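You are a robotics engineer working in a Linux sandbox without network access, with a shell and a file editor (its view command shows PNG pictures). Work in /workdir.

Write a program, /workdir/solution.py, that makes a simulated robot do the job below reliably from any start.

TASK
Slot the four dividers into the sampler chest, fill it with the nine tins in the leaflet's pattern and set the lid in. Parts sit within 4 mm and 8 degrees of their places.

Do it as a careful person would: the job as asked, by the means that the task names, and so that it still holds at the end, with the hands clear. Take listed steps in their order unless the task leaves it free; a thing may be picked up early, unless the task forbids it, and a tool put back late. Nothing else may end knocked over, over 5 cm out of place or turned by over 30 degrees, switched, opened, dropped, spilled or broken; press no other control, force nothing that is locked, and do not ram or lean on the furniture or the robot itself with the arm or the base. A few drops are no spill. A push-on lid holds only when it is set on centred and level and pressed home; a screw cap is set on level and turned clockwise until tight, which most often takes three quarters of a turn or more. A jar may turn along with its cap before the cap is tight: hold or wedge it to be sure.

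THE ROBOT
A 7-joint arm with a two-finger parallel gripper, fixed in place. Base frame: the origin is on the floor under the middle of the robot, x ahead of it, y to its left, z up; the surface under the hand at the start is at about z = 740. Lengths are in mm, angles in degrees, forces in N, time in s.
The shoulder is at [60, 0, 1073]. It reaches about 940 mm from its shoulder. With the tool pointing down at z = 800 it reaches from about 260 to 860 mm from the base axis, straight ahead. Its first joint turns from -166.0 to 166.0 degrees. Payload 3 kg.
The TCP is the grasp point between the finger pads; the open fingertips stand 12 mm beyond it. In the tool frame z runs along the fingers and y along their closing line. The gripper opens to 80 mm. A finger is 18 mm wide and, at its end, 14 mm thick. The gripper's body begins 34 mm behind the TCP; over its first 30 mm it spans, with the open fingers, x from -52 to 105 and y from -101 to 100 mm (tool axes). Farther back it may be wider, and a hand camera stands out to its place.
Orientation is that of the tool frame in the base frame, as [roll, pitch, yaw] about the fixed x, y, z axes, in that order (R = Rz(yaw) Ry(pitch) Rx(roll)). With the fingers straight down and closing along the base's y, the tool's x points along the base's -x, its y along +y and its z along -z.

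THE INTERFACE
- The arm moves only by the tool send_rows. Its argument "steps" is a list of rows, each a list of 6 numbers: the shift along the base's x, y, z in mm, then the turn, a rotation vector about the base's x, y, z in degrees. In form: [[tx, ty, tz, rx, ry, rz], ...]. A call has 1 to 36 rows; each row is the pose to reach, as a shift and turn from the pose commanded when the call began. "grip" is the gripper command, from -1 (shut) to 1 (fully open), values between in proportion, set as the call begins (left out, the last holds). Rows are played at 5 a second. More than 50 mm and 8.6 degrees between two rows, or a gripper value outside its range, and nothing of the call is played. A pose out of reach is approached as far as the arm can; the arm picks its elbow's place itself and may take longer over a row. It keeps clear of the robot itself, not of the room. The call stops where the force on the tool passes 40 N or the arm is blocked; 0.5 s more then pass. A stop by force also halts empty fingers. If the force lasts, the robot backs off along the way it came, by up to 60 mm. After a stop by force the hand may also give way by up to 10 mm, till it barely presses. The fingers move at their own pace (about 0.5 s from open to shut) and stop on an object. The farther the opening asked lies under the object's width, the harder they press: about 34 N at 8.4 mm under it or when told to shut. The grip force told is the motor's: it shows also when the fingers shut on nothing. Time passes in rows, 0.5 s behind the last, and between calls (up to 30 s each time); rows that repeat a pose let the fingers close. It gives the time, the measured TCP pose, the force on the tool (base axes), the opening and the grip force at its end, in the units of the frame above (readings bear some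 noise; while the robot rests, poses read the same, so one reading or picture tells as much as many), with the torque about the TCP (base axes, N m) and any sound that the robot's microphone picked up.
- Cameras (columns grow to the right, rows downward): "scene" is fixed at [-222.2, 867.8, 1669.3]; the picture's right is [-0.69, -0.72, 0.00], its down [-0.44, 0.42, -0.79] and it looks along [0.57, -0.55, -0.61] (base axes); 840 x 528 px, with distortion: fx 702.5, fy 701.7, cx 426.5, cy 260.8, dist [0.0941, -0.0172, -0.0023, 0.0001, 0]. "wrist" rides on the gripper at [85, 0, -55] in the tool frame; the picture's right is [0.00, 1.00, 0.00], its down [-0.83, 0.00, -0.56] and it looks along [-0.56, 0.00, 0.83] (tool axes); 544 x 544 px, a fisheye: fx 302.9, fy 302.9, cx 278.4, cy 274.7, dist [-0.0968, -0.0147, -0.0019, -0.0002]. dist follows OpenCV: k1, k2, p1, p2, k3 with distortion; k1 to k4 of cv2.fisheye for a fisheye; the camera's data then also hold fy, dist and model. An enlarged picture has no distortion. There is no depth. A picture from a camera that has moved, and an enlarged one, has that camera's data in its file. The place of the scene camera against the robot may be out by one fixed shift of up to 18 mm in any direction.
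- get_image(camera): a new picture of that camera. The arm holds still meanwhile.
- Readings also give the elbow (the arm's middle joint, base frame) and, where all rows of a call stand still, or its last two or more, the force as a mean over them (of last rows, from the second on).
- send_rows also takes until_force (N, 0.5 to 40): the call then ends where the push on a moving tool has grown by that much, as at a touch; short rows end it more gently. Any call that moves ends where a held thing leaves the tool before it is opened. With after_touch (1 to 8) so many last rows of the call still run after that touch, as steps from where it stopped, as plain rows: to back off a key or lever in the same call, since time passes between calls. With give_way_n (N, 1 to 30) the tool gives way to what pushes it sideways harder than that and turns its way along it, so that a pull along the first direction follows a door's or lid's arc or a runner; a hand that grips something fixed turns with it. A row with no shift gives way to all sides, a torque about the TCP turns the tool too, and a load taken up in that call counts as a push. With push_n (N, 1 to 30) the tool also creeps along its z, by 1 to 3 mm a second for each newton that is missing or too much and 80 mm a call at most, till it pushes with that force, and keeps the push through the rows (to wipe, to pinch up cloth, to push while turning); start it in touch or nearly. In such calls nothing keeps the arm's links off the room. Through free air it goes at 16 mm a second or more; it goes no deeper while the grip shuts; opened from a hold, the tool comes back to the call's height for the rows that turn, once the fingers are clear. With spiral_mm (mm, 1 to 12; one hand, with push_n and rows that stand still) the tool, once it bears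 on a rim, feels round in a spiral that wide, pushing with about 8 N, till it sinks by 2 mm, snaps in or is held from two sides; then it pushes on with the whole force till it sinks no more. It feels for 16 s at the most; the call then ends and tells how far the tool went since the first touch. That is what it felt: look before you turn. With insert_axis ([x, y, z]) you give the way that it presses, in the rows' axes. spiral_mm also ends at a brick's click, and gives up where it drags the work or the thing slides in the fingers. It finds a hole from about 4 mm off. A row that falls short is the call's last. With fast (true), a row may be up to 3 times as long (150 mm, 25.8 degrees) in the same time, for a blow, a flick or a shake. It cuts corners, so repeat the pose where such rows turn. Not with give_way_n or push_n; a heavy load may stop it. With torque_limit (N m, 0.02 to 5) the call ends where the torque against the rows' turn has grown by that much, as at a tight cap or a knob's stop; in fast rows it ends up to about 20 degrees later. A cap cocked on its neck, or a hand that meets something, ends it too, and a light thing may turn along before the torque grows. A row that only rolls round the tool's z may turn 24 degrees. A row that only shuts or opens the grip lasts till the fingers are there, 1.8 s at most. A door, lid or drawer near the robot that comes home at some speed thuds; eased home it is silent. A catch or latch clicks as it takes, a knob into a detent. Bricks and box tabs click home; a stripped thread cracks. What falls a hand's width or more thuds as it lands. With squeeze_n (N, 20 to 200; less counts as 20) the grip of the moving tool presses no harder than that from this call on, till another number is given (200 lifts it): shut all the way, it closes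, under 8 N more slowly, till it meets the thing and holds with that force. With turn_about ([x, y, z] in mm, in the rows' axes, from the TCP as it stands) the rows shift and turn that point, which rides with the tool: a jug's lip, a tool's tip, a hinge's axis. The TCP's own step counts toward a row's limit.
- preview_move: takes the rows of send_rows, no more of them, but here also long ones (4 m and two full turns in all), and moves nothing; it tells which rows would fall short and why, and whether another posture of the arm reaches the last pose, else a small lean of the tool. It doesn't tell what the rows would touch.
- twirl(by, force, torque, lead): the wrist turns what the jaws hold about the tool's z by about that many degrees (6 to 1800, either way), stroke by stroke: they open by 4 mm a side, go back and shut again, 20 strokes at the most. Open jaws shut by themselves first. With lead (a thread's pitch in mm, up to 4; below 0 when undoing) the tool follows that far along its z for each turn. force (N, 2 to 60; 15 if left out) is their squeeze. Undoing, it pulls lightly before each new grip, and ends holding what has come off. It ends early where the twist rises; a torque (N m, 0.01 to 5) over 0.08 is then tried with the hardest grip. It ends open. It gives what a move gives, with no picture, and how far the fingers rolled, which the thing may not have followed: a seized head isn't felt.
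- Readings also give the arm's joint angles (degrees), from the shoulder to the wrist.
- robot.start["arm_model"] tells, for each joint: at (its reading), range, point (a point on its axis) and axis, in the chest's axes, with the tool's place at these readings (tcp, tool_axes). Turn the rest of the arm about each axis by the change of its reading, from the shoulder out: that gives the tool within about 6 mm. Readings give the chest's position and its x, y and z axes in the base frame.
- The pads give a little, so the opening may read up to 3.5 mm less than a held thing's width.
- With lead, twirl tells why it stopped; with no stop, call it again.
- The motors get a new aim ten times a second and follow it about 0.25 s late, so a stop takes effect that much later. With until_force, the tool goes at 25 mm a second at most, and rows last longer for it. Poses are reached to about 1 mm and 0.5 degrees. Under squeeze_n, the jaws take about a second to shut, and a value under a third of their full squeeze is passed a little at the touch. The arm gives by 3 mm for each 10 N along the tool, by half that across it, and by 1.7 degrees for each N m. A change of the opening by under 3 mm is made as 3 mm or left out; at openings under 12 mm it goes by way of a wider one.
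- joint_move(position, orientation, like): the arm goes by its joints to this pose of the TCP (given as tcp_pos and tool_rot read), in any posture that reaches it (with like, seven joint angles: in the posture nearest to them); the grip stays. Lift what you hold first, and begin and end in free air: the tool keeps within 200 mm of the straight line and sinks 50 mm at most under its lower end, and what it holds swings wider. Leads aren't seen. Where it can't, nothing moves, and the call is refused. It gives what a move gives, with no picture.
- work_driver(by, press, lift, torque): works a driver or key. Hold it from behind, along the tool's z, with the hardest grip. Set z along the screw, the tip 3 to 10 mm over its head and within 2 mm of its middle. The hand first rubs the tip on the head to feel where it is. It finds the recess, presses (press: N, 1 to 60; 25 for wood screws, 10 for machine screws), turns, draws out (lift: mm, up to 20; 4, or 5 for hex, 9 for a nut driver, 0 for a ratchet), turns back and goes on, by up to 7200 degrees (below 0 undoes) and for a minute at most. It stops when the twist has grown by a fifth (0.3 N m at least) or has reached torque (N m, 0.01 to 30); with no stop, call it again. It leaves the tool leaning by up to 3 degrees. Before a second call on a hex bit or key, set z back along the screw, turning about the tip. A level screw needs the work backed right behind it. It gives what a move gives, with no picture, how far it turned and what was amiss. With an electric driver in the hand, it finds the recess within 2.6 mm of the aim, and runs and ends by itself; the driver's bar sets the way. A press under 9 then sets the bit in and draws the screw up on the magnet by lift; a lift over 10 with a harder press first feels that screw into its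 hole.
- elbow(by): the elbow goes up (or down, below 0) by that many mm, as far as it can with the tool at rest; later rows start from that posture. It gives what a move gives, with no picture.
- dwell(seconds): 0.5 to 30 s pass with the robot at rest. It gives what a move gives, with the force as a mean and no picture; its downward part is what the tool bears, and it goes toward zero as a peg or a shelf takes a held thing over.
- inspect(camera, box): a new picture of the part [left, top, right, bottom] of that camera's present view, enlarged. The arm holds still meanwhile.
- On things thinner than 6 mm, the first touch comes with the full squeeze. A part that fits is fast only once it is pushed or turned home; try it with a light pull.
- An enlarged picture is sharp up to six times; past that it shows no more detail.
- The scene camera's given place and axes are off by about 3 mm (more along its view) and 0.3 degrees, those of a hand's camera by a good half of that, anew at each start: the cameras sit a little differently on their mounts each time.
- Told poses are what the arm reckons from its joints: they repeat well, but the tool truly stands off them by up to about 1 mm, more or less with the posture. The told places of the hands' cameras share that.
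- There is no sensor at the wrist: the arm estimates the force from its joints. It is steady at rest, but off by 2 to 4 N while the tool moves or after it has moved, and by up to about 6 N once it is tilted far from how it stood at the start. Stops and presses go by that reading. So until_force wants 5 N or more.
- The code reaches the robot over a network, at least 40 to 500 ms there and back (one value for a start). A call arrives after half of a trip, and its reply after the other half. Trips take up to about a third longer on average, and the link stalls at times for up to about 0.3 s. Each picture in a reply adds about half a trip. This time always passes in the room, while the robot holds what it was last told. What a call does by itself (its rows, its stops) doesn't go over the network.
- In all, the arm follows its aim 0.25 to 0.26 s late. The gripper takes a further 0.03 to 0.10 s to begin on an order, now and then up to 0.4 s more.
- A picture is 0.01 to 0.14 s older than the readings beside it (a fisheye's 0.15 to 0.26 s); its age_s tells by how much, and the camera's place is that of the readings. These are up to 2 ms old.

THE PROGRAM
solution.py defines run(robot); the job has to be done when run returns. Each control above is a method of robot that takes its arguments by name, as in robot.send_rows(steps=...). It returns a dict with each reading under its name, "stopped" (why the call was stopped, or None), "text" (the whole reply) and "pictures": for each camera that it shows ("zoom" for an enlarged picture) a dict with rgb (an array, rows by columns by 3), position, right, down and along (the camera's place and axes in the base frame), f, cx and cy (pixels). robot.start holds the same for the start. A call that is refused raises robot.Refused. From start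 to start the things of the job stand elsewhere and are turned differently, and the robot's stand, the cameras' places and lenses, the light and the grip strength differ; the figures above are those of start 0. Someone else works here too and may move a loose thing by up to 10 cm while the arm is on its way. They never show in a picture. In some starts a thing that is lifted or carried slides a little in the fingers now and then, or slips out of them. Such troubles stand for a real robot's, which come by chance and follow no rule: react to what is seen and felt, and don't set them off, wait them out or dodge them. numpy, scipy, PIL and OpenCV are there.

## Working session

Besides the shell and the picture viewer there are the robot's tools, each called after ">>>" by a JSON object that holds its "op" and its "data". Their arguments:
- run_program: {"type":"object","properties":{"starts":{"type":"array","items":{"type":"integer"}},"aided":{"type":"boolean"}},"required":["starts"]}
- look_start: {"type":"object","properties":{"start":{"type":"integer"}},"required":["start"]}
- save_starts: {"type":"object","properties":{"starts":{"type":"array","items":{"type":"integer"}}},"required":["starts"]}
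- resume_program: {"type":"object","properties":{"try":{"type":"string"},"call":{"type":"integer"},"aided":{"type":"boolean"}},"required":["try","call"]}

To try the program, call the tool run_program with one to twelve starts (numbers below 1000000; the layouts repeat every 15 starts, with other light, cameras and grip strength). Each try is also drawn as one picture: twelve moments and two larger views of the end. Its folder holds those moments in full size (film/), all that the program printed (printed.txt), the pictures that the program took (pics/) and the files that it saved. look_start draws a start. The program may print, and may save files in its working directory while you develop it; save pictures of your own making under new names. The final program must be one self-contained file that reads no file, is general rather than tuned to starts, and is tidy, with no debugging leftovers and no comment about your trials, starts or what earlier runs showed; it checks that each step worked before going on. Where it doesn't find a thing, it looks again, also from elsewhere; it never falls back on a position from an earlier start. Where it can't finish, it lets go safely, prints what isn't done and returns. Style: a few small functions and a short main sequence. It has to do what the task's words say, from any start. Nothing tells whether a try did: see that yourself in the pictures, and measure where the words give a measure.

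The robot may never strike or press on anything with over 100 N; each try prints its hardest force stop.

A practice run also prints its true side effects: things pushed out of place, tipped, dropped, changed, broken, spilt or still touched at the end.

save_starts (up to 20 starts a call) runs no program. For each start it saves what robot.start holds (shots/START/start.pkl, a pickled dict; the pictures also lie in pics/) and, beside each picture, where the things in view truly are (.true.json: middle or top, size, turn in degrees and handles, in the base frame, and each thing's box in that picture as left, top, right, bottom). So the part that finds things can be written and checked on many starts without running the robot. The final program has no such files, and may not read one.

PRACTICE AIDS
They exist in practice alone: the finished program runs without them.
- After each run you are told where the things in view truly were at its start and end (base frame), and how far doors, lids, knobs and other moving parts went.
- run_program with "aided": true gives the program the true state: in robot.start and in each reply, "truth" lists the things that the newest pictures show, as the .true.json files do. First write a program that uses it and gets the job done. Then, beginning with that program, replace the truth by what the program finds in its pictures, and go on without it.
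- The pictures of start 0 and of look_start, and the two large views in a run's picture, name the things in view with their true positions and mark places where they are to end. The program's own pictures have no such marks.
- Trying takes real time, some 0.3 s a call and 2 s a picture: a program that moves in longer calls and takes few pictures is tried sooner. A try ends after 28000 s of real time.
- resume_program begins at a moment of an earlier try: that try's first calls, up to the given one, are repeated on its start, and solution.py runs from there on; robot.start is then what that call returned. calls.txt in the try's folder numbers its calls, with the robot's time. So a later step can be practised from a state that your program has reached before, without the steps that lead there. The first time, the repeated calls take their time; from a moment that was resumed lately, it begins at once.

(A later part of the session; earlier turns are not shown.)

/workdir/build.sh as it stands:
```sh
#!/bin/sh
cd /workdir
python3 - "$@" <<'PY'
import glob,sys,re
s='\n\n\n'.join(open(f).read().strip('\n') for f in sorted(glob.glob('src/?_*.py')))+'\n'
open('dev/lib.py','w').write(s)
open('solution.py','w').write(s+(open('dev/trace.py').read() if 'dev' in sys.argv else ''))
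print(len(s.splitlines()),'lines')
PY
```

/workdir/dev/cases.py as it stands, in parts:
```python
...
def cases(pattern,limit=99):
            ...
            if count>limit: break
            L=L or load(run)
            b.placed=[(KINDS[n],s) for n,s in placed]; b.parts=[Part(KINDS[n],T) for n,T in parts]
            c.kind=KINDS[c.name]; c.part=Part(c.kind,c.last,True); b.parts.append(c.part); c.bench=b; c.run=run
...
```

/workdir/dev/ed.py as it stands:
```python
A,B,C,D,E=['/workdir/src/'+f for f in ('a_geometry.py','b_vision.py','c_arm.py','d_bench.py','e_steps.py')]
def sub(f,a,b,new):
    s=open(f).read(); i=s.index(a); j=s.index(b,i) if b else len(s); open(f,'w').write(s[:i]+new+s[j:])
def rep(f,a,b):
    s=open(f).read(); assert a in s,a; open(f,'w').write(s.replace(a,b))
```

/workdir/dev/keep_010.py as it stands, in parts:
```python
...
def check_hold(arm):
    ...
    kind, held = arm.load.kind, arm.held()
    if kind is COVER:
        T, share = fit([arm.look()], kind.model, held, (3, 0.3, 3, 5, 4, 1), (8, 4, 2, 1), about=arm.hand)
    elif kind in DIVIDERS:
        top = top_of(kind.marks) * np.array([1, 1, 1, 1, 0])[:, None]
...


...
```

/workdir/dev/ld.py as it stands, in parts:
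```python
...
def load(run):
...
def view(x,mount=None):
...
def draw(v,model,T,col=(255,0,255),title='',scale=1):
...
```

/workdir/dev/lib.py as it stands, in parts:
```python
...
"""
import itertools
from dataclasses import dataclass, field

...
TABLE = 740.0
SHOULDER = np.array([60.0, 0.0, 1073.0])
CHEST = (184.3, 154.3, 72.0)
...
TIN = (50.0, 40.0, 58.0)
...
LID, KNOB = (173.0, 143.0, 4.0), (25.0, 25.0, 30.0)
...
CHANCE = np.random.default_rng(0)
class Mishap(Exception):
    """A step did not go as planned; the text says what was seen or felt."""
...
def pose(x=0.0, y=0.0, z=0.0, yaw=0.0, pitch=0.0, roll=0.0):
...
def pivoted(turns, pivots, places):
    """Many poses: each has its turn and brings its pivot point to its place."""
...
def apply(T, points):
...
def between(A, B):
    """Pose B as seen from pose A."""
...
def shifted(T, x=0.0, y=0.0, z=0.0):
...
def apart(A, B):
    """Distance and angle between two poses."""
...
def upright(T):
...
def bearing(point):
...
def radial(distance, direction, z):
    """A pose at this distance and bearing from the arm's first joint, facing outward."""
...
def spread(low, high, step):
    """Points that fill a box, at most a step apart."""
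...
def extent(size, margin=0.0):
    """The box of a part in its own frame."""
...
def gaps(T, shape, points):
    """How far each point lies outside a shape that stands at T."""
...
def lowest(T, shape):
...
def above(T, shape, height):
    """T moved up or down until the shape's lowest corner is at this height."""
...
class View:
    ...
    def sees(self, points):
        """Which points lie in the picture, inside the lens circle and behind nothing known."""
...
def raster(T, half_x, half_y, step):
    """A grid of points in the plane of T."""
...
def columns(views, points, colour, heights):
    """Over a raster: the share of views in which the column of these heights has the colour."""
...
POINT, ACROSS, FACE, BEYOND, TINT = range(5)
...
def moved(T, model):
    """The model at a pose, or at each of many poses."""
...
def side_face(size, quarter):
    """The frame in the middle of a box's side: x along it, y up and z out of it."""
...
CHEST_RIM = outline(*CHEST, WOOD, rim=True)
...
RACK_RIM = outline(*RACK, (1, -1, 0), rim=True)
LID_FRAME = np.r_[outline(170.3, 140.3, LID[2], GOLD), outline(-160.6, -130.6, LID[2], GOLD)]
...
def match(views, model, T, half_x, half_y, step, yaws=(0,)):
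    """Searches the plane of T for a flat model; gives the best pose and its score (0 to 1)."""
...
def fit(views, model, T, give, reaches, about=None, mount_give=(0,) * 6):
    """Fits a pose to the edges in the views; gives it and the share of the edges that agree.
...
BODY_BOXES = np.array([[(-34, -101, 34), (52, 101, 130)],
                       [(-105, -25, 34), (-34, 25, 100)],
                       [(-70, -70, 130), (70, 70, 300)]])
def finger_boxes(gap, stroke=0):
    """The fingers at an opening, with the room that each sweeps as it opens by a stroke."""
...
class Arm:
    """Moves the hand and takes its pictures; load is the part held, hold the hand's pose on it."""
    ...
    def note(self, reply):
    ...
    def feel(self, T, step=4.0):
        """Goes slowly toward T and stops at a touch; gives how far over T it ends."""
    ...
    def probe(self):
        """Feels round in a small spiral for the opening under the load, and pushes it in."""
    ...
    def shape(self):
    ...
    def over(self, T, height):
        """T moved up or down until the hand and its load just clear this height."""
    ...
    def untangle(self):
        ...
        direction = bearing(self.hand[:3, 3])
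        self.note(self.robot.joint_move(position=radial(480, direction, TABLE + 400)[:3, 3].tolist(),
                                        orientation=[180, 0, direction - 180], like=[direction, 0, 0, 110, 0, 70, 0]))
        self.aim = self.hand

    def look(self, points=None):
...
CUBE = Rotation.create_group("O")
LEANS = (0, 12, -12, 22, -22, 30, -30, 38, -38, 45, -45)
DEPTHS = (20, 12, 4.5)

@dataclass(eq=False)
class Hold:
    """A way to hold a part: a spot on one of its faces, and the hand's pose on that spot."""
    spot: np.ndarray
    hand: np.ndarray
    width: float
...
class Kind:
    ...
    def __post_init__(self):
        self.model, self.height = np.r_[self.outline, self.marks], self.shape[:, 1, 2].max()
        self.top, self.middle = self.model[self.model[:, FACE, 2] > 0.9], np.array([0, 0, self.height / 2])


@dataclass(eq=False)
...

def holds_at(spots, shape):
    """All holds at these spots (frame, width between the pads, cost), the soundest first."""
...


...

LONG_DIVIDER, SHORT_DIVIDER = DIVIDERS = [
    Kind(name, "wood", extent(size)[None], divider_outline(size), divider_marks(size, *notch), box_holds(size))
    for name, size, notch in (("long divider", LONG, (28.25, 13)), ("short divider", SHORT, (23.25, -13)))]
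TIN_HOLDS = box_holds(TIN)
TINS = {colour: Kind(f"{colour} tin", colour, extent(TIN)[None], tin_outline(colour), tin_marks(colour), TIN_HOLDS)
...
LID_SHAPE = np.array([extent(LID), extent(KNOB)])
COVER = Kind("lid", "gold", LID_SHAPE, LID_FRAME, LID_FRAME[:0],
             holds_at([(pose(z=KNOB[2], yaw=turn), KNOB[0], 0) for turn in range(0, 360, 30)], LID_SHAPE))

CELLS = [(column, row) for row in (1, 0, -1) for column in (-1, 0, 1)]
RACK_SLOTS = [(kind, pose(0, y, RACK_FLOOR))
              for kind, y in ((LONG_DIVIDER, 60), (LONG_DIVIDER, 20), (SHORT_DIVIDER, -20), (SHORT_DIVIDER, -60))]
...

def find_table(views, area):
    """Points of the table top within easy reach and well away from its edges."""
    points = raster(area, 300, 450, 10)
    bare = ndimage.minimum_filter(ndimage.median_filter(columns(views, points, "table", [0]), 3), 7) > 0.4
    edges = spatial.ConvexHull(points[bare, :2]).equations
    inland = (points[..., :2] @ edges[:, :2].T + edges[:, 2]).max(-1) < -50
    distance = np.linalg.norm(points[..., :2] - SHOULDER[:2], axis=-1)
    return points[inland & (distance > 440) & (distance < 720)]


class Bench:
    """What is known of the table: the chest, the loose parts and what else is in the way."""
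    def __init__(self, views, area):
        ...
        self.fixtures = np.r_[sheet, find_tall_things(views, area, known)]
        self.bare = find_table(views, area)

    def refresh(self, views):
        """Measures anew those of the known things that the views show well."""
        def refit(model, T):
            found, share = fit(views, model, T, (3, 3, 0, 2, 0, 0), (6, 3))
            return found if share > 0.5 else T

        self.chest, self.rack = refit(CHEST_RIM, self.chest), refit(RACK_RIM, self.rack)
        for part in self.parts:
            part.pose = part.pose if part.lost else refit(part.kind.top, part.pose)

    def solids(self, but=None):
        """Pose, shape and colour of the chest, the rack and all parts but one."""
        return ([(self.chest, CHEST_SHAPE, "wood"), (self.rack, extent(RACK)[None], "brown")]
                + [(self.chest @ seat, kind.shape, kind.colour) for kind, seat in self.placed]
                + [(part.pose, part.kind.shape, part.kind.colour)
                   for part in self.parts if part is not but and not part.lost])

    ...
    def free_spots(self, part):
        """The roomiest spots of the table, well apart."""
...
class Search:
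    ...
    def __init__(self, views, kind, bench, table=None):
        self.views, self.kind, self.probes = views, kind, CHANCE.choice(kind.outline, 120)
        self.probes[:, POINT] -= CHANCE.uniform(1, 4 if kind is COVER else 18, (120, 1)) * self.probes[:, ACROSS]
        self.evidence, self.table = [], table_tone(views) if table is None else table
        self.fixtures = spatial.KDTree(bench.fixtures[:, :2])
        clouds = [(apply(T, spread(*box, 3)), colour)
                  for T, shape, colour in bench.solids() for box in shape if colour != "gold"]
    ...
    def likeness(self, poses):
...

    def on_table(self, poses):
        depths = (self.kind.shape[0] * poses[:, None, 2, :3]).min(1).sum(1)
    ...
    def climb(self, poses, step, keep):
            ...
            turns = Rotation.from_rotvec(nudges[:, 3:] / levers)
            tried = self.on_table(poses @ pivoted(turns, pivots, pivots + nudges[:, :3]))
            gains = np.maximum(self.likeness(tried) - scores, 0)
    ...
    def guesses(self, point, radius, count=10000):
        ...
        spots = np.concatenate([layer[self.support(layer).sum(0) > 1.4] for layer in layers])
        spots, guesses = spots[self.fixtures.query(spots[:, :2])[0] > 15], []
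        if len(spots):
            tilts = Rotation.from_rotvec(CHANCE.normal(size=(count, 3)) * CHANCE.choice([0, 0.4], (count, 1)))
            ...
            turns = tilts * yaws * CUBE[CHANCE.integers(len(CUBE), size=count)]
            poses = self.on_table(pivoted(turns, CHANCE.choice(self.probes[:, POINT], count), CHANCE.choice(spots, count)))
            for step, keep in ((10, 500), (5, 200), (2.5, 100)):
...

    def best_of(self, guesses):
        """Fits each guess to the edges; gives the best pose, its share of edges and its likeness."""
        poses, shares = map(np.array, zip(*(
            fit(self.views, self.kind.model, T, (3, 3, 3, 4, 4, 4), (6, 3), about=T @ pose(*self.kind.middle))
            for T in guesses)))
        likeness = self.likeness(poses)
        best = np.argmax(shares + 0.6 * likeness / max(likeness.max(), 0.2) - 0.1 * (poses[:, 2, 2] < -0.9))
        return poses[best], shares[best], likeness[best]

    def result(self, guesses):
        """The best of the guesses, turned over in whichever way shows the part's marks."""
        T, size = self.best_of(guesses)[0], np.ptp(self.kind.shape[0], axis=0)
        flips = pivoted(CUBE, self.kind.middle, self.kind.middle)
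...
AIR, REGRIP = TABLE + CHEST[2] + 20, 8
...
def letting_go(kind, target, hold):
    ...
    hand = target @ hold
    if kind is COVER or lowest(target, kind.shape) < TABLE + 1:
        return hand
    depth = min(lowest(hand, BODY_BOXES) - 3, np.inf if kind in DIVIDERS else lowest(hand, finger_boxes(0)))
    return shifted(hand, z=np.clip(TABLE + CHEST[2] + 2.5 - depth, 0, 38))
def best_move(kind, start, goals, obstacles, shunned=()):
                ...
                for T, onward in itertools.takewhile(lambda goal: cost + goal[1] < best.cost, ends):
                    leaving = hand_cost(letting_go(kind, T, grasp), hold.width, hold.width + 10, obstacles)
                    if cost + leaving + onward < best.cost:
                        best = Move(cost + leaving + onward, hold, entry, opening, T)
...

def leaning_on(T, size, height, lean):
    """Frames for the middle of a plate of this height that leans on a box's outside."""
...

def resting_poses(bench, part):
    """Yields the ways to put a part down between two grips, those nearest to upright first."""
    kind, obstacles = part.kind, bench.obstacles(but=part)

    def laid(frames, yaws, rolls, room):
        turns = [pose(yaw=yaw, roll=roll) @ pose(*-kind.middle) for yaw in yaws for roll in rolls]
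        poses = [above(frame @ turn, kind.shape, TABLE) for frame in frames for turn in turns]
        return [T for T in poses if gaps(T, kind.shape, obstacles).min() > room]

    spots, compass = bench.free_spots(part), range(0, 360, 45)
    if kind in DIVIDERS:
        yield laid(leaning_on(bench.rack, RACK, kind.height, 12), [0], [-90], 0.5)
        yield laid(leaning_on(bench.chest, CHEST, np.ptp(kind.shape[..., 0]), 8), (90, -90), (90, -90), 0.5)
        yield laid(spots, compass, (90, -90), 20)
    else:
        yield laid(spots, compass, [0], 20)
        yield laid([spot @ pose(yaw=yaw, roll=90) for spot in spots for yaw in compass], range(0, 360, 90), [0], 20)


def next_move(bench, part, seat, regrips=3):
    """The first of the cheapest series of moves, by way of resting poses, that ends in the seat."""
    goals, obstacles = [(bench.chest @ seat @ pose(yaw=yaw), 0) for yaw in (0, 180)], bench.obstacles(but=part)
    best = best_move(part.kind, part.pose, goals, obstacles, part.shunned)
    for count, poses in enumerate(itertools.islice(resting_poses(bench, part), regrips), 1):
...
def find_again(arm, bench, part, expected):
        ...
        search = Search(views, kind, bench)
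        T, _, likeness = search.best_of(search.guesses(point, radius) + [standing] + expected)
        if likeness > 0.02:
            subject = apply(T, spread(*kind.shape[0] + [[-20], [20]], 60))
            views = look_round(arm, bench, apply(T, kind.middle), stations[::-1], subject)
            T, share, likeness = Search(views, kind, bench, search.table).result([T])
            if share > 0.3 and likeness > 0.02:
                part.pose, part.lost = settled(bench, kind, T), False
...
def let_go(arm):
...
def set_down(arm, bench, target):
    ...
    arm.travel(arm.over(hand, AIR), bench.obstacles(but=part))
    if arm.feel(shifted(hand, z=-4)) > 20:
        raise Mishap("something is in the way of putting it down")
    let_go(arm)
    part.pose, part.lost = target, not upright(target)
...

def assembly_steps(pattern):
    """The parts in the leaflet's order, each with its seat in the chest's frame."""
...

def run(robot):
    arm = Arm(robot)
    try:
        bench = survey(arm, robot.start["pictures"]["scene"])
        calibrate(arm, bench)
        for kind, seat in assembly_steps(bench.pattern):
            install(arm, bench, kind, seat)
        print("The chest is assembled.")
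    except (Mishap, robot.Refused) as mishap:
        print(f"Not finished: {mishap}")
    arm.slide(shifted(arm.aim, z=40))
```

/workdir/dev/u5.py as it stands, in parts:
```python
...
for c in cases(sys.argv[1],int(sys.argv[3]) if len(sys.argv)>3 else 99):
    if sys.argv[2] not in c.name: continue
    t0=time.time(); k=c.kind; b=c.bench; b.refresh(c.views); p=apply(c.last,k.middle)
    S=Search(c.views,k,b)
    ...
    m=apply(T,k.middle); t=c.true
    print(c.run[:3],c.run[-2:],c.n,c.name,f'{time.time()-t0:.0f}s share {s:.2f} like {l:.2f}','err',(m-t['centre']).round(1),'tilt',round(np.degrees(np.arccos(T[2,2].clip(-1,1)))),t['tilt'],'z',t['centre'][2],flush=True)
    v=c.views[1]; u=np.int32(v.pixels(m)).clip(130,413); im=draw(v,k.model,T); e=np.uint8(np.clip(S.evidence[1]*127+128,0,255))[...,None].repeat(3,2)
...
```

View /workdir/start0/pics/000_scene.png

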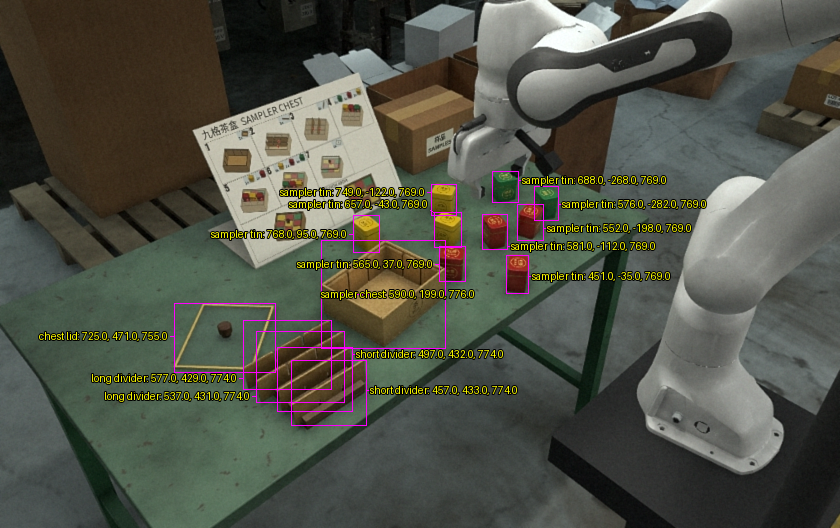

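```bash
cd /workdir/dev; cat > w1.py <<'E'
from ld import *
L=load('015_start81'); log=pickle.load(open('../runs/015_start81/log.pkl','rb'))
lost=[e for e in log if e[0]=='lost'][-1]; chest,rack,*_=pickle.loads(lost[6])
best=[]
for x in L[10:]:
    v=view(x); P=moved(rack,RACK_RIM); s=v.sees(P[:,0]).mean()
    if s>0.8: best.append((x.pic['f']/np.linalg.norm(v.seat[:3,3]-rack[:3,3]),x.n,v))
best.sort(key=lambda e:-e[0]); print([(round(a,1),n) for a,n,_ in best])
sheet([draw(v,RACK_RIM,rack,title=str(n)) for _,n,v in best[:4]],2)
E
python3 w1.py
```

```text
[(np.float64(2.3), 79), (np.float64(1.7), 39), (np.float64(1.6), 62), (np.float64(1.6), 37), (np.float64(1.4), 45), (np.float64(1.0), 202), (np.float64(1.0), 31), (np.float64(1.0), 218), (np.float64(0.9), 204), (np.float64(0.9), 35), (np.float64(0.8), 33), (np.float64(0.8), 109), (np.float64(0.8), 85), (np.float64(0.8), 208), (np.float64(0.7), 206), (np.float64(0.7), 113), (np.float64(0.6), 111), (np.float64(0.6), 191), (np.float64(0.6), 165), (np.float64(0.5), 163), (np.float64(0.5), 210)]
```

View /tmp/a.png

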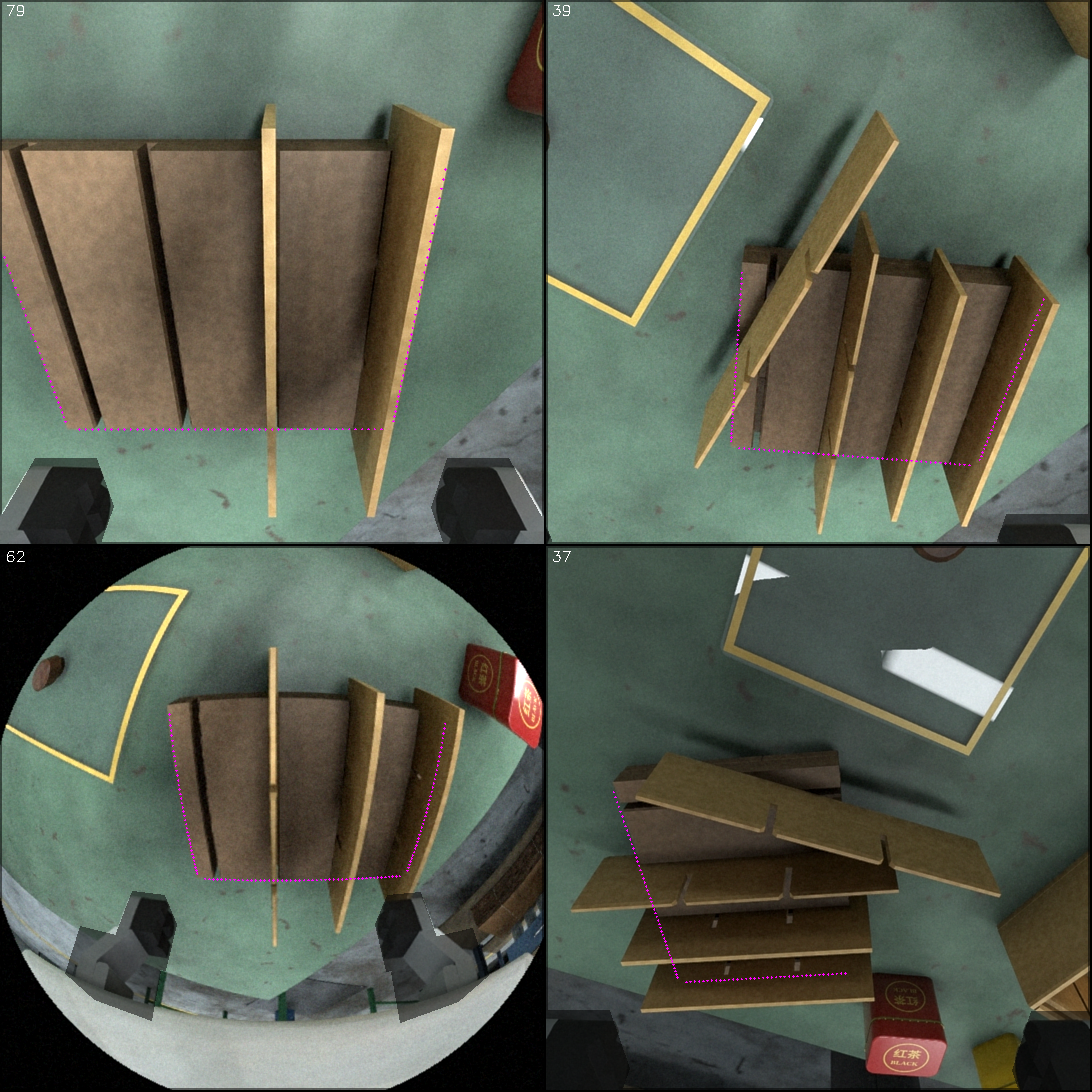

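```bash
cd /workdir; cat > /tmp/e1.py <<'E'
from ed import *
sub(D,'LEANS = ','\n\n\n@dataclass(eq=False)\nclass Hold','LEANS = (0, 12, -12, 22, -22, 30, -30, 38, -38, 45, -45)')
rep(D,'''        self.top, self.middle = self.model[self.model[:, FACE, 2] > 0.9], np.array([0, 0, self.height / 2])
''','''        self.top, self.middle = self.model[self.model[:, FACE, 2] > 0.9], np.array([0, 0, self.height / 2])
        self.holds = sorted(self.holds, key=lambda hold: hold.cost)
''')
sub(D,'def holds_at','LONG_DIVIDER, SHORT_DIVIDER =','''def holds_at(spot, width, cost, shape, depths=(20, 12)):
    """Yields the holds at a spot that keep the hand's body off the part; a leaning or shallow one costs more."""
    points = np.concatenate([spread(*box, 6) for box in shape])
    for lean, depth in itertools.product(LEANS, depths):
        hand = above(pose(pitch=lean), finger_boxes(0), -depth)
        if gaps(spot @ hand, BODY_BOXES, points).min() > 3:
            yield Hold(spot, hand, width, cost + max(lean / 30, -lean / 15) + (20 - depth) / 4)


def box_holds(size):
    """Yields the holds on all faces of a box that fit between the fingers."""
    for turn in pivoted(CUBE, np.zeros(3), (0, 0, size[2] / 2)):
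        length, width, height = size @ np.abs(turn[:3, :3])
        for shift in (0, -0.326, 0.326, -0.44, 0.44) if width < 70 else ():
            yield from holds_at(turn @ pose(shift * length, 0, height / 2), width, 16 * shift ** 2 + 1 - turn[2, 2],
                                extent(size)[None], (20, 12, 4.5) if height < 5 else (20, 12))


''')
rep(D,'TIN_HOLDS = box_holds(TIN)','TIN_HOLDS = list(box_holds(TIN))')
rep(D,'''COVER = Kind("lid", "gold", LID_SHAPE, LID_FRAME, LID_FRAME[:0],
             holds_at([(pose(z=KNOB[2], yaw=turn), KNOB[0], 0) for turn in range(0, 360, 30)], LID_SHAPE))
''','''KNOB_HOLDS = [hold for turn in range(0, 360, 30) for hold in holds_at(pose(z=KNOB[2], yaw=turn), KNOB[0], 0, LID_SHAPE)]
COVER = Kind("lid", "gold", LID_SHAPE, LID_FRAME, LID_FRAME[:0], KNOB_HOLDS)
''')
sub(D,'def find_table','class Bench','''def find_table(views, area):
    """The lines that bound the table top, as far as it is seen."""
    points = raster(area, 340, 620, 10)
    bare = ndimage.minimum_filter(ndimage.median_filter(columns(views, points, "table", [0]), 3), 7) > 0.4
    return spatial.ConvexHull(points[bare, :2]).equations


''')
rep(D,'''        self.bare = find_table(views, area)
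''','''        self.edges, spots = find_table(views, area), raster(area, 300, 450, 10)
        self.bare = spots[self.on_table(spots, 50, (440, 720))]

    def on_table(self, points, margin, reach):
        """Which points lie over the table by this margin, and within this range of the arm's first joint."""
        inland = -(points[..., :2] @ self.edges[:, :2].T + self.edges[:, 2]).max(-1)
        distance = np.linalg.norm(points[..., :2] - SHOULDER[:2], axis=-1)
        return (inland > margin) & (distance > reach[0]) & (distance < reach[1])
''')
sub(D,'    def refresh','    def solids','''    def refresh(self, views):
        """Measures anew those of the known things that the views show well; the dividers ride with the rack."""
        def refit(model, T, *others):
            fits = [fit(views, model, guess, (3, 3, 0, 2, 0, 0), (6, 3)) for guess in (T, *others)]
            found, share = max(fits, key=lambda entry: entry[1])
            return found if share > 0.5 else T

        rack = self.rack
        self.chest, self.rack = (refit(rim, T, match(views, rim, T, 45, 45, 1.5, range(-20, 21, 2))[0])
                                 for rim, T in ((CHEST_RIM, self.chest), (RACK_RIM, rack)))
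        for part in self.parts:
            if not part.lost:
                carried = self.rack @ between(rack, part.pose) if part.kind in DIVIDERS else part.pose
                part.pose = refit(part.kind.top, carried)

''')
rep(D,'''        self.views, self.kind, self.probes = views, kind, CHANCE.choice(kind.outline, 120)''','''        self.views, self.kind, self.bench, self.probes = views, kind, bench, CHANCE.choice(kind.outline, 120)''')
rep(D,'''        self.fixtures = spatial.KDTree(bench.fixtures[:, :2])
''','')
rep(D,'''        spots, guesses = spots[self.fixtures.query(spots[:, :2])[0] > 15], []
''','''        clear = spatial.KDTree(self.bench.fixtures[:, :2]).query(spots[:, :2])[0] > 15
        spots, guesses = spots[clear & self.bench.on_table(spots, -60, (300, 900))], []
''')
rep(D,'def on_table(self, poses)','def raised(self, poses)')
rep(D,'''    def raised(self, poses):
''','''    def raised(self, poses):
        """The poses, lifted out of the table where they dip into it."""
''')
rep(D,'self.on_table(poses @','self.raised(poses @')
rep(D,'self.on_table(pivoted','self.raised(pivoted')
rep(D,'''np.argmax(shares + 0.6 * likeness / max(likeness.max(), 0.2) - 0.1 * (poses[:, 2, 2] < -0.9))''','''np.argmax(shares * (1 + likeness / max(likeness.max(), 0.2)) - 0.15 * (poses[:, 2, 2] < -0.9))''')
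rep(C,'''        self.note(self.robot.joint_move(position=radial(480, direction, TABLE + 400)[:3, 3].tolist(),
                                        orientation=[180, 0, direction - 180], like=[direction, 0, 0, 110, 0, 70, 0]))
        self.aim = self.hand
''','''        with contextlib.suppress(self.robot.Refused):
            self.note(self.robot.joint_move(position=radial(480, direction, TABLE + 400)[:3, 3].tolist(),
                                            orientation=[180, 0, direction - 180],
                                            like=[direction, 0, 0, 110, 0, 70, 0]))
            self.aim = self.hand
''')
rep(A,'import itertools\n','import contextlib\nimport itertools\n')
# rack slots
rep(E,'''    if kind is COVER or lowest(target, kind.shape) < TABLE + 1:
        return hand
''','''    if kind is COVER:
        return hand
''')
rep(E,'''                    leaving = hand_cost(letting_go(kind, T, grasp), hold.width, hold.width + 10, obstacles)
''','''                    end = T @ grasp if onward else letting_go(kind, T, grasp)
                    leaving = hand_cost(end, hold.width, hold.width + 10, obstacles)
''')
sub(E,'def leaning_on','def next_move','''def resting_poses(bench, part):
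    """Yields the ways to put a part down between two grips, those nearest to upright first."""
    kind, obstacles = part.kind, bench.obstacles(but=part)

    def laid(frames, yaws, rolls, room):
        turns = [pose(yaw=yaw, roll=roll) @ pose(*-kind.middle) for yaw in yaws for roll in rolls]
        poses = [above(frame @ turn, kind.shape, TABLE) for frame in frames for turn in turns]
        return [T for T in poses if gaps(T, kind.shape, obstacles).min() > room]

    spots, compass = bench.free_spots(part), range(0, 360, 45)
    if kind in DIVIDERS:
        slots = [bench.rack @ T @ pose(yaw=yaw) for _, T in RACK_SLOTS for yaw in (0, 180)]
        yield [T for T in slots if gaps(shifted(T, z=30), kind.shape, obstacles).min() > 10]
        on_end = pose(0, CHEST[2] / 2, 2.5, roll=-8) @ pose(y=kind.shape[0, 1, 0] - CHEST[2])
        walls = [bench.chest @ side_face(CHEST, quarter) @ pose(x) for quarter in range(4) for x in (0, -35, 35)]
        yield laid([wall @ on_end for wall in walls], (90, -90), (90, -90), 0.5)
        yield laid(spots, compass, (90, -90), 20)
    else:
        yield laid(spots, compass, [0], 20)
        yield laid([spot @ pose(yaw=yaw, roll=90) for spot in spots for yaw in compass], range(0, 360, 90), [0], 20)


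''')
rep(E,'''    if arm.feel(shifted(hand, z=-4)) > 20:
        raise Mishap("something is in the way of putting it down")
''','''    if arm.feel(shifted(hand, z=-4)) > 12 and part.kind in DIVIDERS and upright(target):
        arm.probe()
    if arm.hand[2, 3] > hand[2, 3] + 12:
        raise Mishap("something is in the way of putting it down")
''')
sub(E,'def run(robot)',None,'''def run(robot):
    arm, steps = Arm(robot), None
    try:
        bench = survey(arm, robot.start["pictures"]["scene"])
        steps = assembly_steps(bench.pattern)
        calibrate(arm, bench)
        while steps:
            install(arm, bench, *steps[0])
            del steps[0]
        print("The chest is assembled.")
    except (Mishap, robot.Refused) as mishap:
        print(f"Stopped: {mishap}. Not put in:", ", ".join(kind.name for kind, _ in steps or []) or "all parts")
    stand_clear(arm)
''')
rep(E,'''def assembly_steps''','''def stand_clear(arm):
    """Lowers what is still held until it rests, lets it go and takes the hand up."""
    with contextlib.suppress(Mishap):
        if arm.load:
            arm.feel(arm.over(arm.aim, TABLE))
            let_go(arm)
    withdraw(arm, AIR + 60)


def assembly_steps''')
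E
PYTHONPATH=dev python3 /tmp/e1.py; ./build.sh; cd dev; cat u1.py; cat > w2.py <<'E'
from ld import *
import os
seen=set()
for d in sorted(glob.glob('../runs/009*')+glob.glob('../runs/01[0-5]*')):
    run=os.path.basename(d); n=int(run.split('start')[1])%15
    if n in seen or not os.path.exists(d+'/log.pkl'): continue
    seen.add(n); L=load(run)[:4]; vs=[view(x) for x in L]
    mid=bearing(L[1].hand[:3,3])+11; area=radial(640,mid,TABLE)
    b=Bench(vs,area); P=raster(area,500,800,10); m=b.on_table(P,0,(0,9999)); loc=apply(np.linalg.inv(area),P[m])
    inl=lambda T:-(T[:2,3]@b.edges[:,:2].T+b.edges[:,2]).max()
    print(n,'hull x',loc[:,0].min().round()+640,loc[:,0].max().round()+640,'y',loc[:,1].min().round(),loc[:,1].max().round(),'bare',len(b.bare),'least inland',np.sort([inl(p.pose) for p in b.parts])[:3].round(),'carton r',np.hypot(*(b.fixtures[660:,:2]-SHOULDER[:2]).T).min(initial=9999).round())
E
python3 w2.py
```

```text
1290 lines
import time; t0=time.time()
from ld import *
print('import',time.time()-t0,[len(k.holds) for k in KINDS.values()])
for run in sorted(glob.glob('../runs/008_*')+glob.glob('../runs/009_*')):
    run=run.split('/')[-1]; L=load(run)
    vs=[view(x) for x in L[:4]]; middle=bearing(L[1].hand[:3,3])+11
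    t0=time.time()
    try: b=Bench(vs,radial(640,middle,TABLE))
    except Mishap as m: print(run,m); continue
    truth=[t for x in L[:4] for t in x.truth]
    err=[min(np.hypot(*(p.pose[:2,3]-t['centre'][:2])) for t in truth) for p in b.parts]
    t1=time.time()-t0; t0=time.time(); b.shunned=[]; out=[]
    for kind,seat in assembly_steps(b.pattern):
        p=handiest(b,kind,seat); m=next_move(b,p,seat)
        s=''
        if not in_seat(b,m.target,seat): s='*'
        out.append(f'{s}{m.cost:.1f}/{numbers(m.hold.hand)[4]:.0f}'); b.parts.remove(p); b.placed.append((kind,seat))
    print(run[-2:],''.join(c[0] for c in b.pattern),f'{t1:.0f}s err {max(err):.1f} bare {len(b.bare)} plan {time.time()-t0:.0f}s',*out,flush=True)
0 hull x 310.0 960.0 y -610.0 610.0 bare 2089 least inland [34. 42. 74.] carton r 817.0
1 hull x 460.0 970.0 y -520.0 610.0 bare 1170 least inland [25. 32. 34.] carton r 892.0
2 hull x 300.0 970.0 y -530.0 600.0 bare 2026 least inland [21. 25. 61.] carton r 816.0
3 hull x 300.0 970.0 y -560.0 610.0 bare 2129 least inland [36. 40. 74.] carton r 859.0
4 hull x 310.0 970.0 y -560.0 610.0 bare 2068 least inland [29. 64. 69.] carton r 840.0
5 hull x 300.0 960.0 y -550.0 600.0 bare 2445 least inland [32. 53. 63.] carton r 859.0
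6 hull x 400.0 970.0 y -550.0 600.0 bare 1588 least inland [26. 27. 55.] carton r 869.0
7 hull x 380.0 960.0 y -510.0 610.0 bare 2036 least inland [45. 46. 66.] carton r 866.0
8 hull x 420.0 960.0 y -460.0 610.0 bare 1582 least inland [34. 53. 60.] carton r 854.0
9 hull x 300.0 960.0 y -560.0 610.0 bare 2191 least inland [13. 53. 66.] carton r 791.0
11 hull x 400.0 960.0 y -520.0 600.0 bare 1563 least inland [29. 35. 36.] carton r 847.0
12 hull x 390.0 970.0 y -530.0 600.0 bare 2050 least inland [24. 63. 67.] carton r 882.0
10 hull x 450.0 970.0 y -480.0 610.0 bare 1549 least inland [33. 35. 63.] carton r 881.0
13 hull x 300.0 970.0 y -560.0 600.0 bare 2164 least inland [-16.  29.  47.] carton r 733.0
14 hull x 310.0 970.0 y -620.0 600.0 bare 2098 least inland [61. 62. 74.] carton r 840.0
```

```bash
cd /workdir/dev; python3 - <<'E'
s=open('cases.py').read()
s=s.replace("            L=L or load(run)\n","            L=L or load(run); b.edges=find_table([view(x) for x in L[:4]],radial(640,bearing(L[1].hand[:3,3])+11,TABLE))\n")
open('cases.py','w').write(s)
s=open('u5.py').read()
s=s.replace("    if sys.argv[2] not in c.name: continue\n","    if sys.argv[2] not in c.name or (len(sys.argv)>4 and not eval(sys.argv[4])): continue\n")
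s=s.replace("b.refresh(c.views);","r0=b.rack; b.refresh(c.views); push=np.round(apart(r0,b.rack)); tr=[t for t in c.truth if 'rack' in t['name']];")
s=s.replace("t['centre'][2],flush","t['centre'][2],'rack push',push,flush")
open('u5.py','w').write(s)
E
(OMP_NUM_THREADS=1 python3 u5.py '015_start7[6]' divider 99 'c.n>440' > /tmp/o1 2>&1 &  OMP_NUM_THREADS=1 python3 u5.py '015_start7[9]' divider 16 >/tmp/o2 2>&1; wait); cat /tmp/o1 /tmp/o2
```

```text
015 76 446 short divider 9s share 0.54 like 0.18 err [ 0.4 -0.4  0.6] tilt 90 90 z 811.0 rack push [0. 0.]
015 76 469 short divider 10s share 0.52 like -0.00 err [-90.  116.  -13.9] tilt 4 80 z 784.0 rack push [0. 0.]
015 76 495 short divider 11s share 0.52 like -0.00 err [-105.8  106.4  -12.4] tilt 2 90 z 783.0 rack push [0. 0.]
015 76 544 short divider 8s share 0.53 like -0.00 err [-10.  127.4 -15.8] tilt 5 90 z 783.0 rack push [0. 0.]
015 76 582 short divider 9s share 0.75 like 0.53 err [-0.  -0.6 -0.1] tilt 89 89 z 808.0 rack push [0. 0.]
015 76 607 short divider 10s share 0.49 like 0.28 err [ 1.1 -1.4 -4.1] tilt 90 90 z 811.0 rack push [0. 0.]
015 76 656 short divider 8s share 0.65 like -0.00 err [-93.8 -40.7 -40.9] tilt 2 90 z 811.0 rack push [0. 0.]
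015 76 704 short divider 10s share 0.37 like 0.24 err [ 1.1 -0.1 -1.8] tilt 91 90 z 811.0 rack push [0. 0.]
015 76 752 short divider 8s share 0.46 like 0.22 err [ 1.1 -0.3 -0.8] tilt 91 90 z 811.0 rack push [0. 0.]
015 76 800 short divider 8s share 0.49 like 0.21 err [ 1.4 -0.1 -1.5] tilt 91 90 z 811.0 rack push [0. 0.]
015 79 26 long divider 11s share 0.70 like 1.21 err [0.8 1.3 0.5] tilt 87 90 z 763.0 rack push [0. 0.]
015 79 52 long divider 11s share 0.44 like 0.30 err [ 0.9  0.4 -0.1] tilt 90 90 z 825.0 rack push [0. 0.]
015 79 87 long divider 10s share 0.72 like 0.46 err [-0.4  0.1 -0.9] tilt 3 5 z 774.0 rack push [28. 15.]
015 79 113 long divider 10s share 0.52 like 0.18 err [-69.8 -57.8  -3.9] tilt 5 6 z 778.0 rack push [0. 0.]
015 79 162 long divider 11s share 0.51 like 0.08 err [-57.6 -64.3  -4.3] tilt 6 6 z 778.0 rack push [0. 0.]
015 79 212 short divider 9s share 0.75 like 0.44 err [-0.1 -0.5 -1. ] tilt 6 7 z 775.0 rack push [0. 0.]
```

```bash
cd /workdir/dev; cat > w3.py <<'E'
from cases import *
def overlap(S,T):
    pts=apply(T,S.probes[:,POINT]); return np.mean(np.min([gaps(P,sh,pts) for P,sh,_ in S.bench.solids()],0)<1.5)
last={}
for c in cases(sys.argv[1],99):
    b=c.bench; n=len(b.placed)
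    if not 0<n<5 or last.get(c.run)==n or np.linalg.norm(c.last[:2,3]-b.chest[:2,3])>160: continue
    last[c.run]=n; b.refresh(c.views); out=[]
    steps=assembly_steps(['red']*9)
    for label,k,seat,placed in [('true',*b.placed[-1],b.placed[:-1])]+[('phantom',*steps[n],b.placed)]*(n<4):
        b.placed=placed; vs=[view(x) for x in c.xs]; S=Search(vs,k,b); T,s,l=S.best_of([b.chest@seat])
        out.append(f'{label} {k.name[:5]} s{s:.2f} l{l:.2f} off {np.round(apart(T,b.chest@seat))} ov {overlap(S,T):.2f}')
    print(c.run,c.n,*out,flush=True)
E
(OMP_NUM_THREADS=1 python3 w3.py '015_*' > /tmp/o1 2>&1 &  OMP_NUM_THREADS=1 python3 w3.py '01[23]_*' >/tmp/o2 2>&1; wait); cat /tmp/o1 /tmp/o2
```

```text
015_start76 72 true long  s0.53 l-0.01 off [1. 1.] ov 0.00 phantom long  s0.06 l-0.17 off [2. 2.] ov 0.01
015_start76 446 true long  s0.51 l-0.00 off [2. 2.] ov 0.01 phantom short s0.12 l-0.09 off [3. 3.] ov 0.15
015_start79 113 true long  s0.58 l-0.00 off [2. 2.] ov 0.03 phantom long  s0.06 l-0.03 off [4. 2.] ov 0.04
015_start80 60 true long  s0.66 l-0.00 off [2. 2.] ov 0.05 phantom short s0.15 l-0.04 off [4. 1.] ov 0.14
015_start81 104 true short s0.76 l-0.00 off [1. 1.] ov 0.08 phantom short s0.21 l-0.05 off [2. 1.] ov 0.12
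013_start70 189 true short s0.65 l-0.01 off [1. 1.] ov 0.07 phantom short s0.14 l-0.08 off [3. 2.] ov 0.12
013_start70 326 true short s0.72 l-0.00 off [1. 2.] ov 0.03
013_start71 117 true long  s0.72 l-0.00 off [2. 2.] ov 0.02 phantom long  s0.14 l-0.03 off [1. 2.] ov 0.03
013_start73 139 true long  s0.63 l-0.01 off [1. 1.] ov 0.01 phantom long  s0.10 l-0.05 off [3. 1.] ov 0.04
013_start73 260 true short s0.67 l-0.01 off [1. 2.] ov 0.08 phantom short s0.14 l-0.07 off [3. 3.] ov 0.12
013_start74 155 true short s0.81 l-0.00 off [2. 2.] ov 0.10 phantom short s0.19 l-0.20 off [3. 2.] ov 0.12
013_start76 158 true short s0.61 l-0.00 off [1. 2.] ov 0.16 phantom short s0.14 l-0.08 off [4. 2.] ov 0.12
```

```bash
cd /workdir; cat > /tmp/e1.py <<'E'
from ed import *
sub(D,'    def best_of','    def result','''    def best_of(self, guesses):
        """Fits each guess to the edges; gives the best pose, its share of edges and how credible it is."""
        poses, shares = map(np.array, zip(*(
            fit(self.views, self.kind.model, T, (3, 3, 3, 4, 4, 4), (6, 3), about=T @ pose(*self.kind.middle))
            for T in guesses)))
        probes = moved(poses, self.probes)[..., POINT, :]
        taken = np.min([gaps(T, shape, probes) for T, shape, _ in self.bench.solids()], 0) < 1.5
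        credit = self.likeness(poses) + 0.1 - 0.3 * taken.reshape(len(poses), -1).mean(1)
        best = np.argmax(shares * np.sqrt(credit.clip(0)) * np.where(poses[:, 2, 2] < -0.9, 0.87, 1))
        return poses[best], shares[best], credit[best]

''')
rep(E,'''        T, _, likeness = search.best_of(search.guesses(point, radius) + [standing] + expected)
        if likeness > 0.02:''','''        T, share, credit = search.best_of(search.guesses(point, radius) + [standing] + expected)
        if share > 0.08 and credit > 0.02:''')
rep(E,'''            T, share, likeness = Search(views, kind, bench, search.table).result([T])
            if share > 0.3 and likeness > 0.02:''','''            T, share, credit = Search(views, kind, bench, search.table).result([T])
            if share > 0.38 and credit > 0.02:''')
E
PYTHONPATH=dev python3 /tmp/e1.py; ./build.sh; cd dev; (OMP_NUM_THREADS=1 python3 u5.py '015_start7[6]' divider 99 'c.n>440 and c.n<760' > /tmp/o1 2>&1 &  OMP_NUM_THREADS=1 python3 u5.py '015_start7[9]' divider 16 >/tmp/o2 2>&1; wait); cat /tmp/o1 /tmp/o2;  (OMP_NUM_THREADS=1 python3 u5.py '011_*' tin 99 > /tmp/o1 2>&1 &  OMP_NUM_THREADS=1 python3 u5.py '014_*' '' 6 >/tmp/o2 2>&1; wait); cut -c1-110 /tmp/o1 /tmp/o2
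```

```text
1292 lines
015 76 446 short divider 7s share 0.54 like 0.28 err [ 0.4 -0.4  0.6] tilt 90 90 z 811.0 rack push [0. 0.]
015 76 469 short divider 8s share 0.56 like 0.72 err [  6.3 -39.5 -22.6] tilt 80 80 z 784.0 rack push [0. 0.]
015 76 495 short divider 8s share 0.23 like 0.84 err [-24.2  27.  -12.2] tilt 91 90 z 783.0 rack push [0. 0.]
015 76 544 short divider 8s share 0.18 like 0.97 err [-20.8  31.   -9. ] tilt 91 90 z 783.0 rack push [0. 0.]
015 76 582 short divider 7s share 0.75 like 0.62 err [-0.  -0.6 -0.1] tilt 89 89 z 808.0 rack push [0. 0.]
015 76 607 short divider 7s share 0.49 like 0.38 err [ 1.1 -1.4 -4.1] tilt 90 90 z 811.0 rack push [0. 0.]
015 76 656 short divider 6s share 0.40 like 0.29 err [ 0.5 -0.9 -1. ] tilt 90 90 z 811.0 rack push [0. 0.]
015 76 704 short divider 6s share 0.37 like 0.34 err [ 1.1 -0.1 -1.8] tilt 91 90 z 811.0 rack push [0. 0.]
015 76 752 short divider 6s share 0.46 like 0.31 err [ 1.1 -0.3 -0.8] tilt 91 90 z 811.0 rack push [0. 0.]
015 79 26 long divider 7s share 0.70 like 1.22 err [0.8 1.3 0.5] tilt 87 90 z 763.0 rack push [0. 0.]
015 79 52 long divider 9s share 0.44 like 0.40 err [ 0.9  0.4 -0.1] tilt 90 90 z 825.0 rack push [0. 0.]
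015 79 87 long divider 8s share 0.72 like 0.47 err [-0.4  0.1 -0.9] tilt 3 5 z 774.0 rack push [28. 15.]
015 79 113 long divider 8s share 0.52 like 0.25 err [-69.8 -57.8  -3.9] tilt 5 6 z 778.0 rack push [0. 0.]
015 79 162 long divider 7s share 0.20 like 0.77 err [ 20.6 -30.4   0.4] tilt 90 6 z 778.0 rack push [0. 0.]
015 79 212 short divider 7s share 0.75 like 0.51 err [-0.1 -0.5 -1. ] tilt 6 7 z 775.0 rack push [0. 0.]
Traceback (most recent call last):
  File "/workdir/dev/u5.py", line 13, in <module>
    sheet(ims[:24],4,f'/tmp/{sys.argv[2]}.png')
    ~~~~~^^^^^^^^^^^^^^^^^^^^^^^^^^^^^^^^^^^^^^
  File "/workdir/dev/v0.py", line 61, in sheet
    rows=[ims[i:i+cols] for i in range(0,len(ims),cols)]; w=max(i.shape[1] for i in ims)
                                                            ~~~^^^^^^^^^^^^^^^^^^^^^^^^^
ValueError: max() iterable argument is empty
014 75 149 lid 6s share 0.96 like 2.57 err [0.8 0.2 0.3] tilt 0 0 z 755.0 rack push [3. 0.]
```

```bash
cd /workdir/dev; ls ../runs | grep 014; (OMP_NUM_THREADS=1 python3 u5.py '00[678]_*' tin 4 > /tmp/o1 2>&1 &  OMP_NUM_THREADS=1 python3 u5.py '0[01][09]_*' tin 2 >/tmp/o2 2>&1; wait); cut -c1-100 /tmp/o1 /tmp/o2; python3 u7.py '015_start76' divider 3;  python3 u7.py '015_start77' divider 2
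```

```text
014_start75
014_start76
Traceback (most recent call last):
  File "/workdir/dev/u5.py", line 13, in <module>
    sheet(ims[:24],4,f'/tmp/{sys.argv[2]}.png')
    ~~~~~^^^^^^^^^^^^^^^^^^^^^^^^^^^^^^^^^^^^^^
  File "/workdir/dev/v0.py", line 61, in sheet
    rows=[ims[i:i+cols] for i in range(0,len(ims),cols)]; w=max(i.shape[1] for i in ims)
                                                            ~~~^^^^^^^^^^^^^^^^^^^^^^^^^
ValueError: max() iterable argument is empty
009 45 97 red tin 9s share 0.58 like 0.92 err [-0.6 -0.1 -0.3] tilt 88 90 z 760.0 rack push [0. 0.]
009 46 77 yellow tin 8s share 0.53 like 0.51 err [-0.4  0.5  0.6] tilt 0 0 z 769.0 rack push [0. 0.]
009 49 43 yellow tin 9s share 0.46 like 0.70 err [-78.9  27.4   8.3] tilt 2 90 z 760.0 rack push [0.
009 50 44 red tin 4s share 0.55 like -0.20 err [ 38.4 308.3 739.2] tilt 176 180 z 29.0 rack push [0.
009 52 44 green tin 9s share 0.50 like 0.61 err [-0.3  0.1  0.4] tilt 89 90 z 760.0 rack push [0. 0.
009 53 45 red tin 9s share 0.68 like 0.75 err [ 0.6  1.4 -0.5] tilt 90 90 z 765.0 rack push [0. 0.]
009 56 60 red tin 10s share 0.49 like 0.84 err [ 0.2 -0.3 -0.9] tilt 1 0 z 769.0 rack push [0. 0.]
009 57 60 red tin 11s share 0.53 like 0.71 err [ 1.   0.8 -0.9] tilt 89 90 z 760.0 rack push [0. 0.]
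010 31 142 green tin 10s share 0.68 like 0.49 err [0.1 0.8 0.8] tilt 178 0 z 774.0 rack push [2. 0.]
010 36 130 green tin 9s share 0.45 like 0.53 err [-0.8  0.1 -0.4] tilt 0 0 z 769.0 rack push [1. 0.]
010 36 235 red tin 8s share 0.46 like 0.84 err [-0.4  0.1 -0.6] tilt 1 0 z 769.0 rack push [1. 0.]
010 40 94 yellow tin 9s share 0.54 like 0.61 err [ 0.7 -0.1 -0.1] tilt 1 0 z 769.0 rack push [1. 0.]
76 63 long divider [212 708 764 -33  0 -90]
   14s cost 38.8 w52 o70 hold [76 4 26 38 0 90] to [628 580 826 31 -90 -8]
   3s cost 22.7 w3 o21 hold [89 0 43 0 52 0] to [202 700 748 -34  0  0]
   0s cost 2.3 w3 o21 hold [ 0  0 44 180  0  0] to [ 547 595 745 -149  0  0]
76 89 long divider [545 709 826 31 -90 11]
   3s cost 21.7 w3 o36 hold [ 56  0 47 180 -38  0] to [225 733 748 -34  0  0]
   0s cost 2.1 w3 o21 hold [ 0  0 44 180  0  0] to [ 549 591 745 -149  0  0]
76 116 long divider [462 559 826 121 -90 10]
   0s cost 15.6 w3 o21 hold [76 0 47 0 38 0] to [225 733 748 -34  0  0]
   0s cost 2.1 w3 o21 hold [ 0  0 44 180  0  0] to [ 547 594 745 -149  0  0]
77 43 long divider [142 697 742 -61  0 -90]
   none 16s
77 59 long divider [143 697 742 -61  0 -90]
   none 12s
```

```bash
cd /workdir/dev; cat > w4.py <<'E'
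from cases import *
for c in cases('009_start49',1):
    k=c.kind; b=c.bench; b.refresh(c.views); p=apply(c.last,k.middle); S=Search(c.views,k,b); print(p,c.true['centre'],[numbers(q.pose)[:2] for q in b.parts if q.kind is k],[t['centre'] for t in c.truth if 'tin' in t['name']][:9])
    for g in S.guesses(p,170):
        T,s,l=S.best_of([g]); print(apply(T,k.middle),s,l)
    sheet([draw(v,k.model,T) for v in c.views],2)
E
python3 w4.py
```

```text
[ 97.46 661.56 865.26] [90.0, 640.0, 775.0] [array([119.57, 692.75]), array([ 98.69, 663.14])] [[587.0, 470.0, 769.0], [331.0, 363.0, 769.0], [744.0, 328.0, 769.0], [535.0, 405.0, 769.0], [657.0, 419.0, 769.0], [515.0, 210.0, 769.0], [230.0, 453.0, 769.0], [687.0, 163.0, 769.0], [482.0, 665.0, 769.0]]
[ 90.95 639.64 773.48] 0.4772079772079772 1.2825019541003284
[ 89.68 640.77 775.09] 0.43343653250773995 1.2877074462664744
[ 90.89 637.77 766.79] 0.3333333333333333 1.1869367846683498
[ 90.75 640.22 775.4 ] 0.4492307692307692 1.2966972065667373
```

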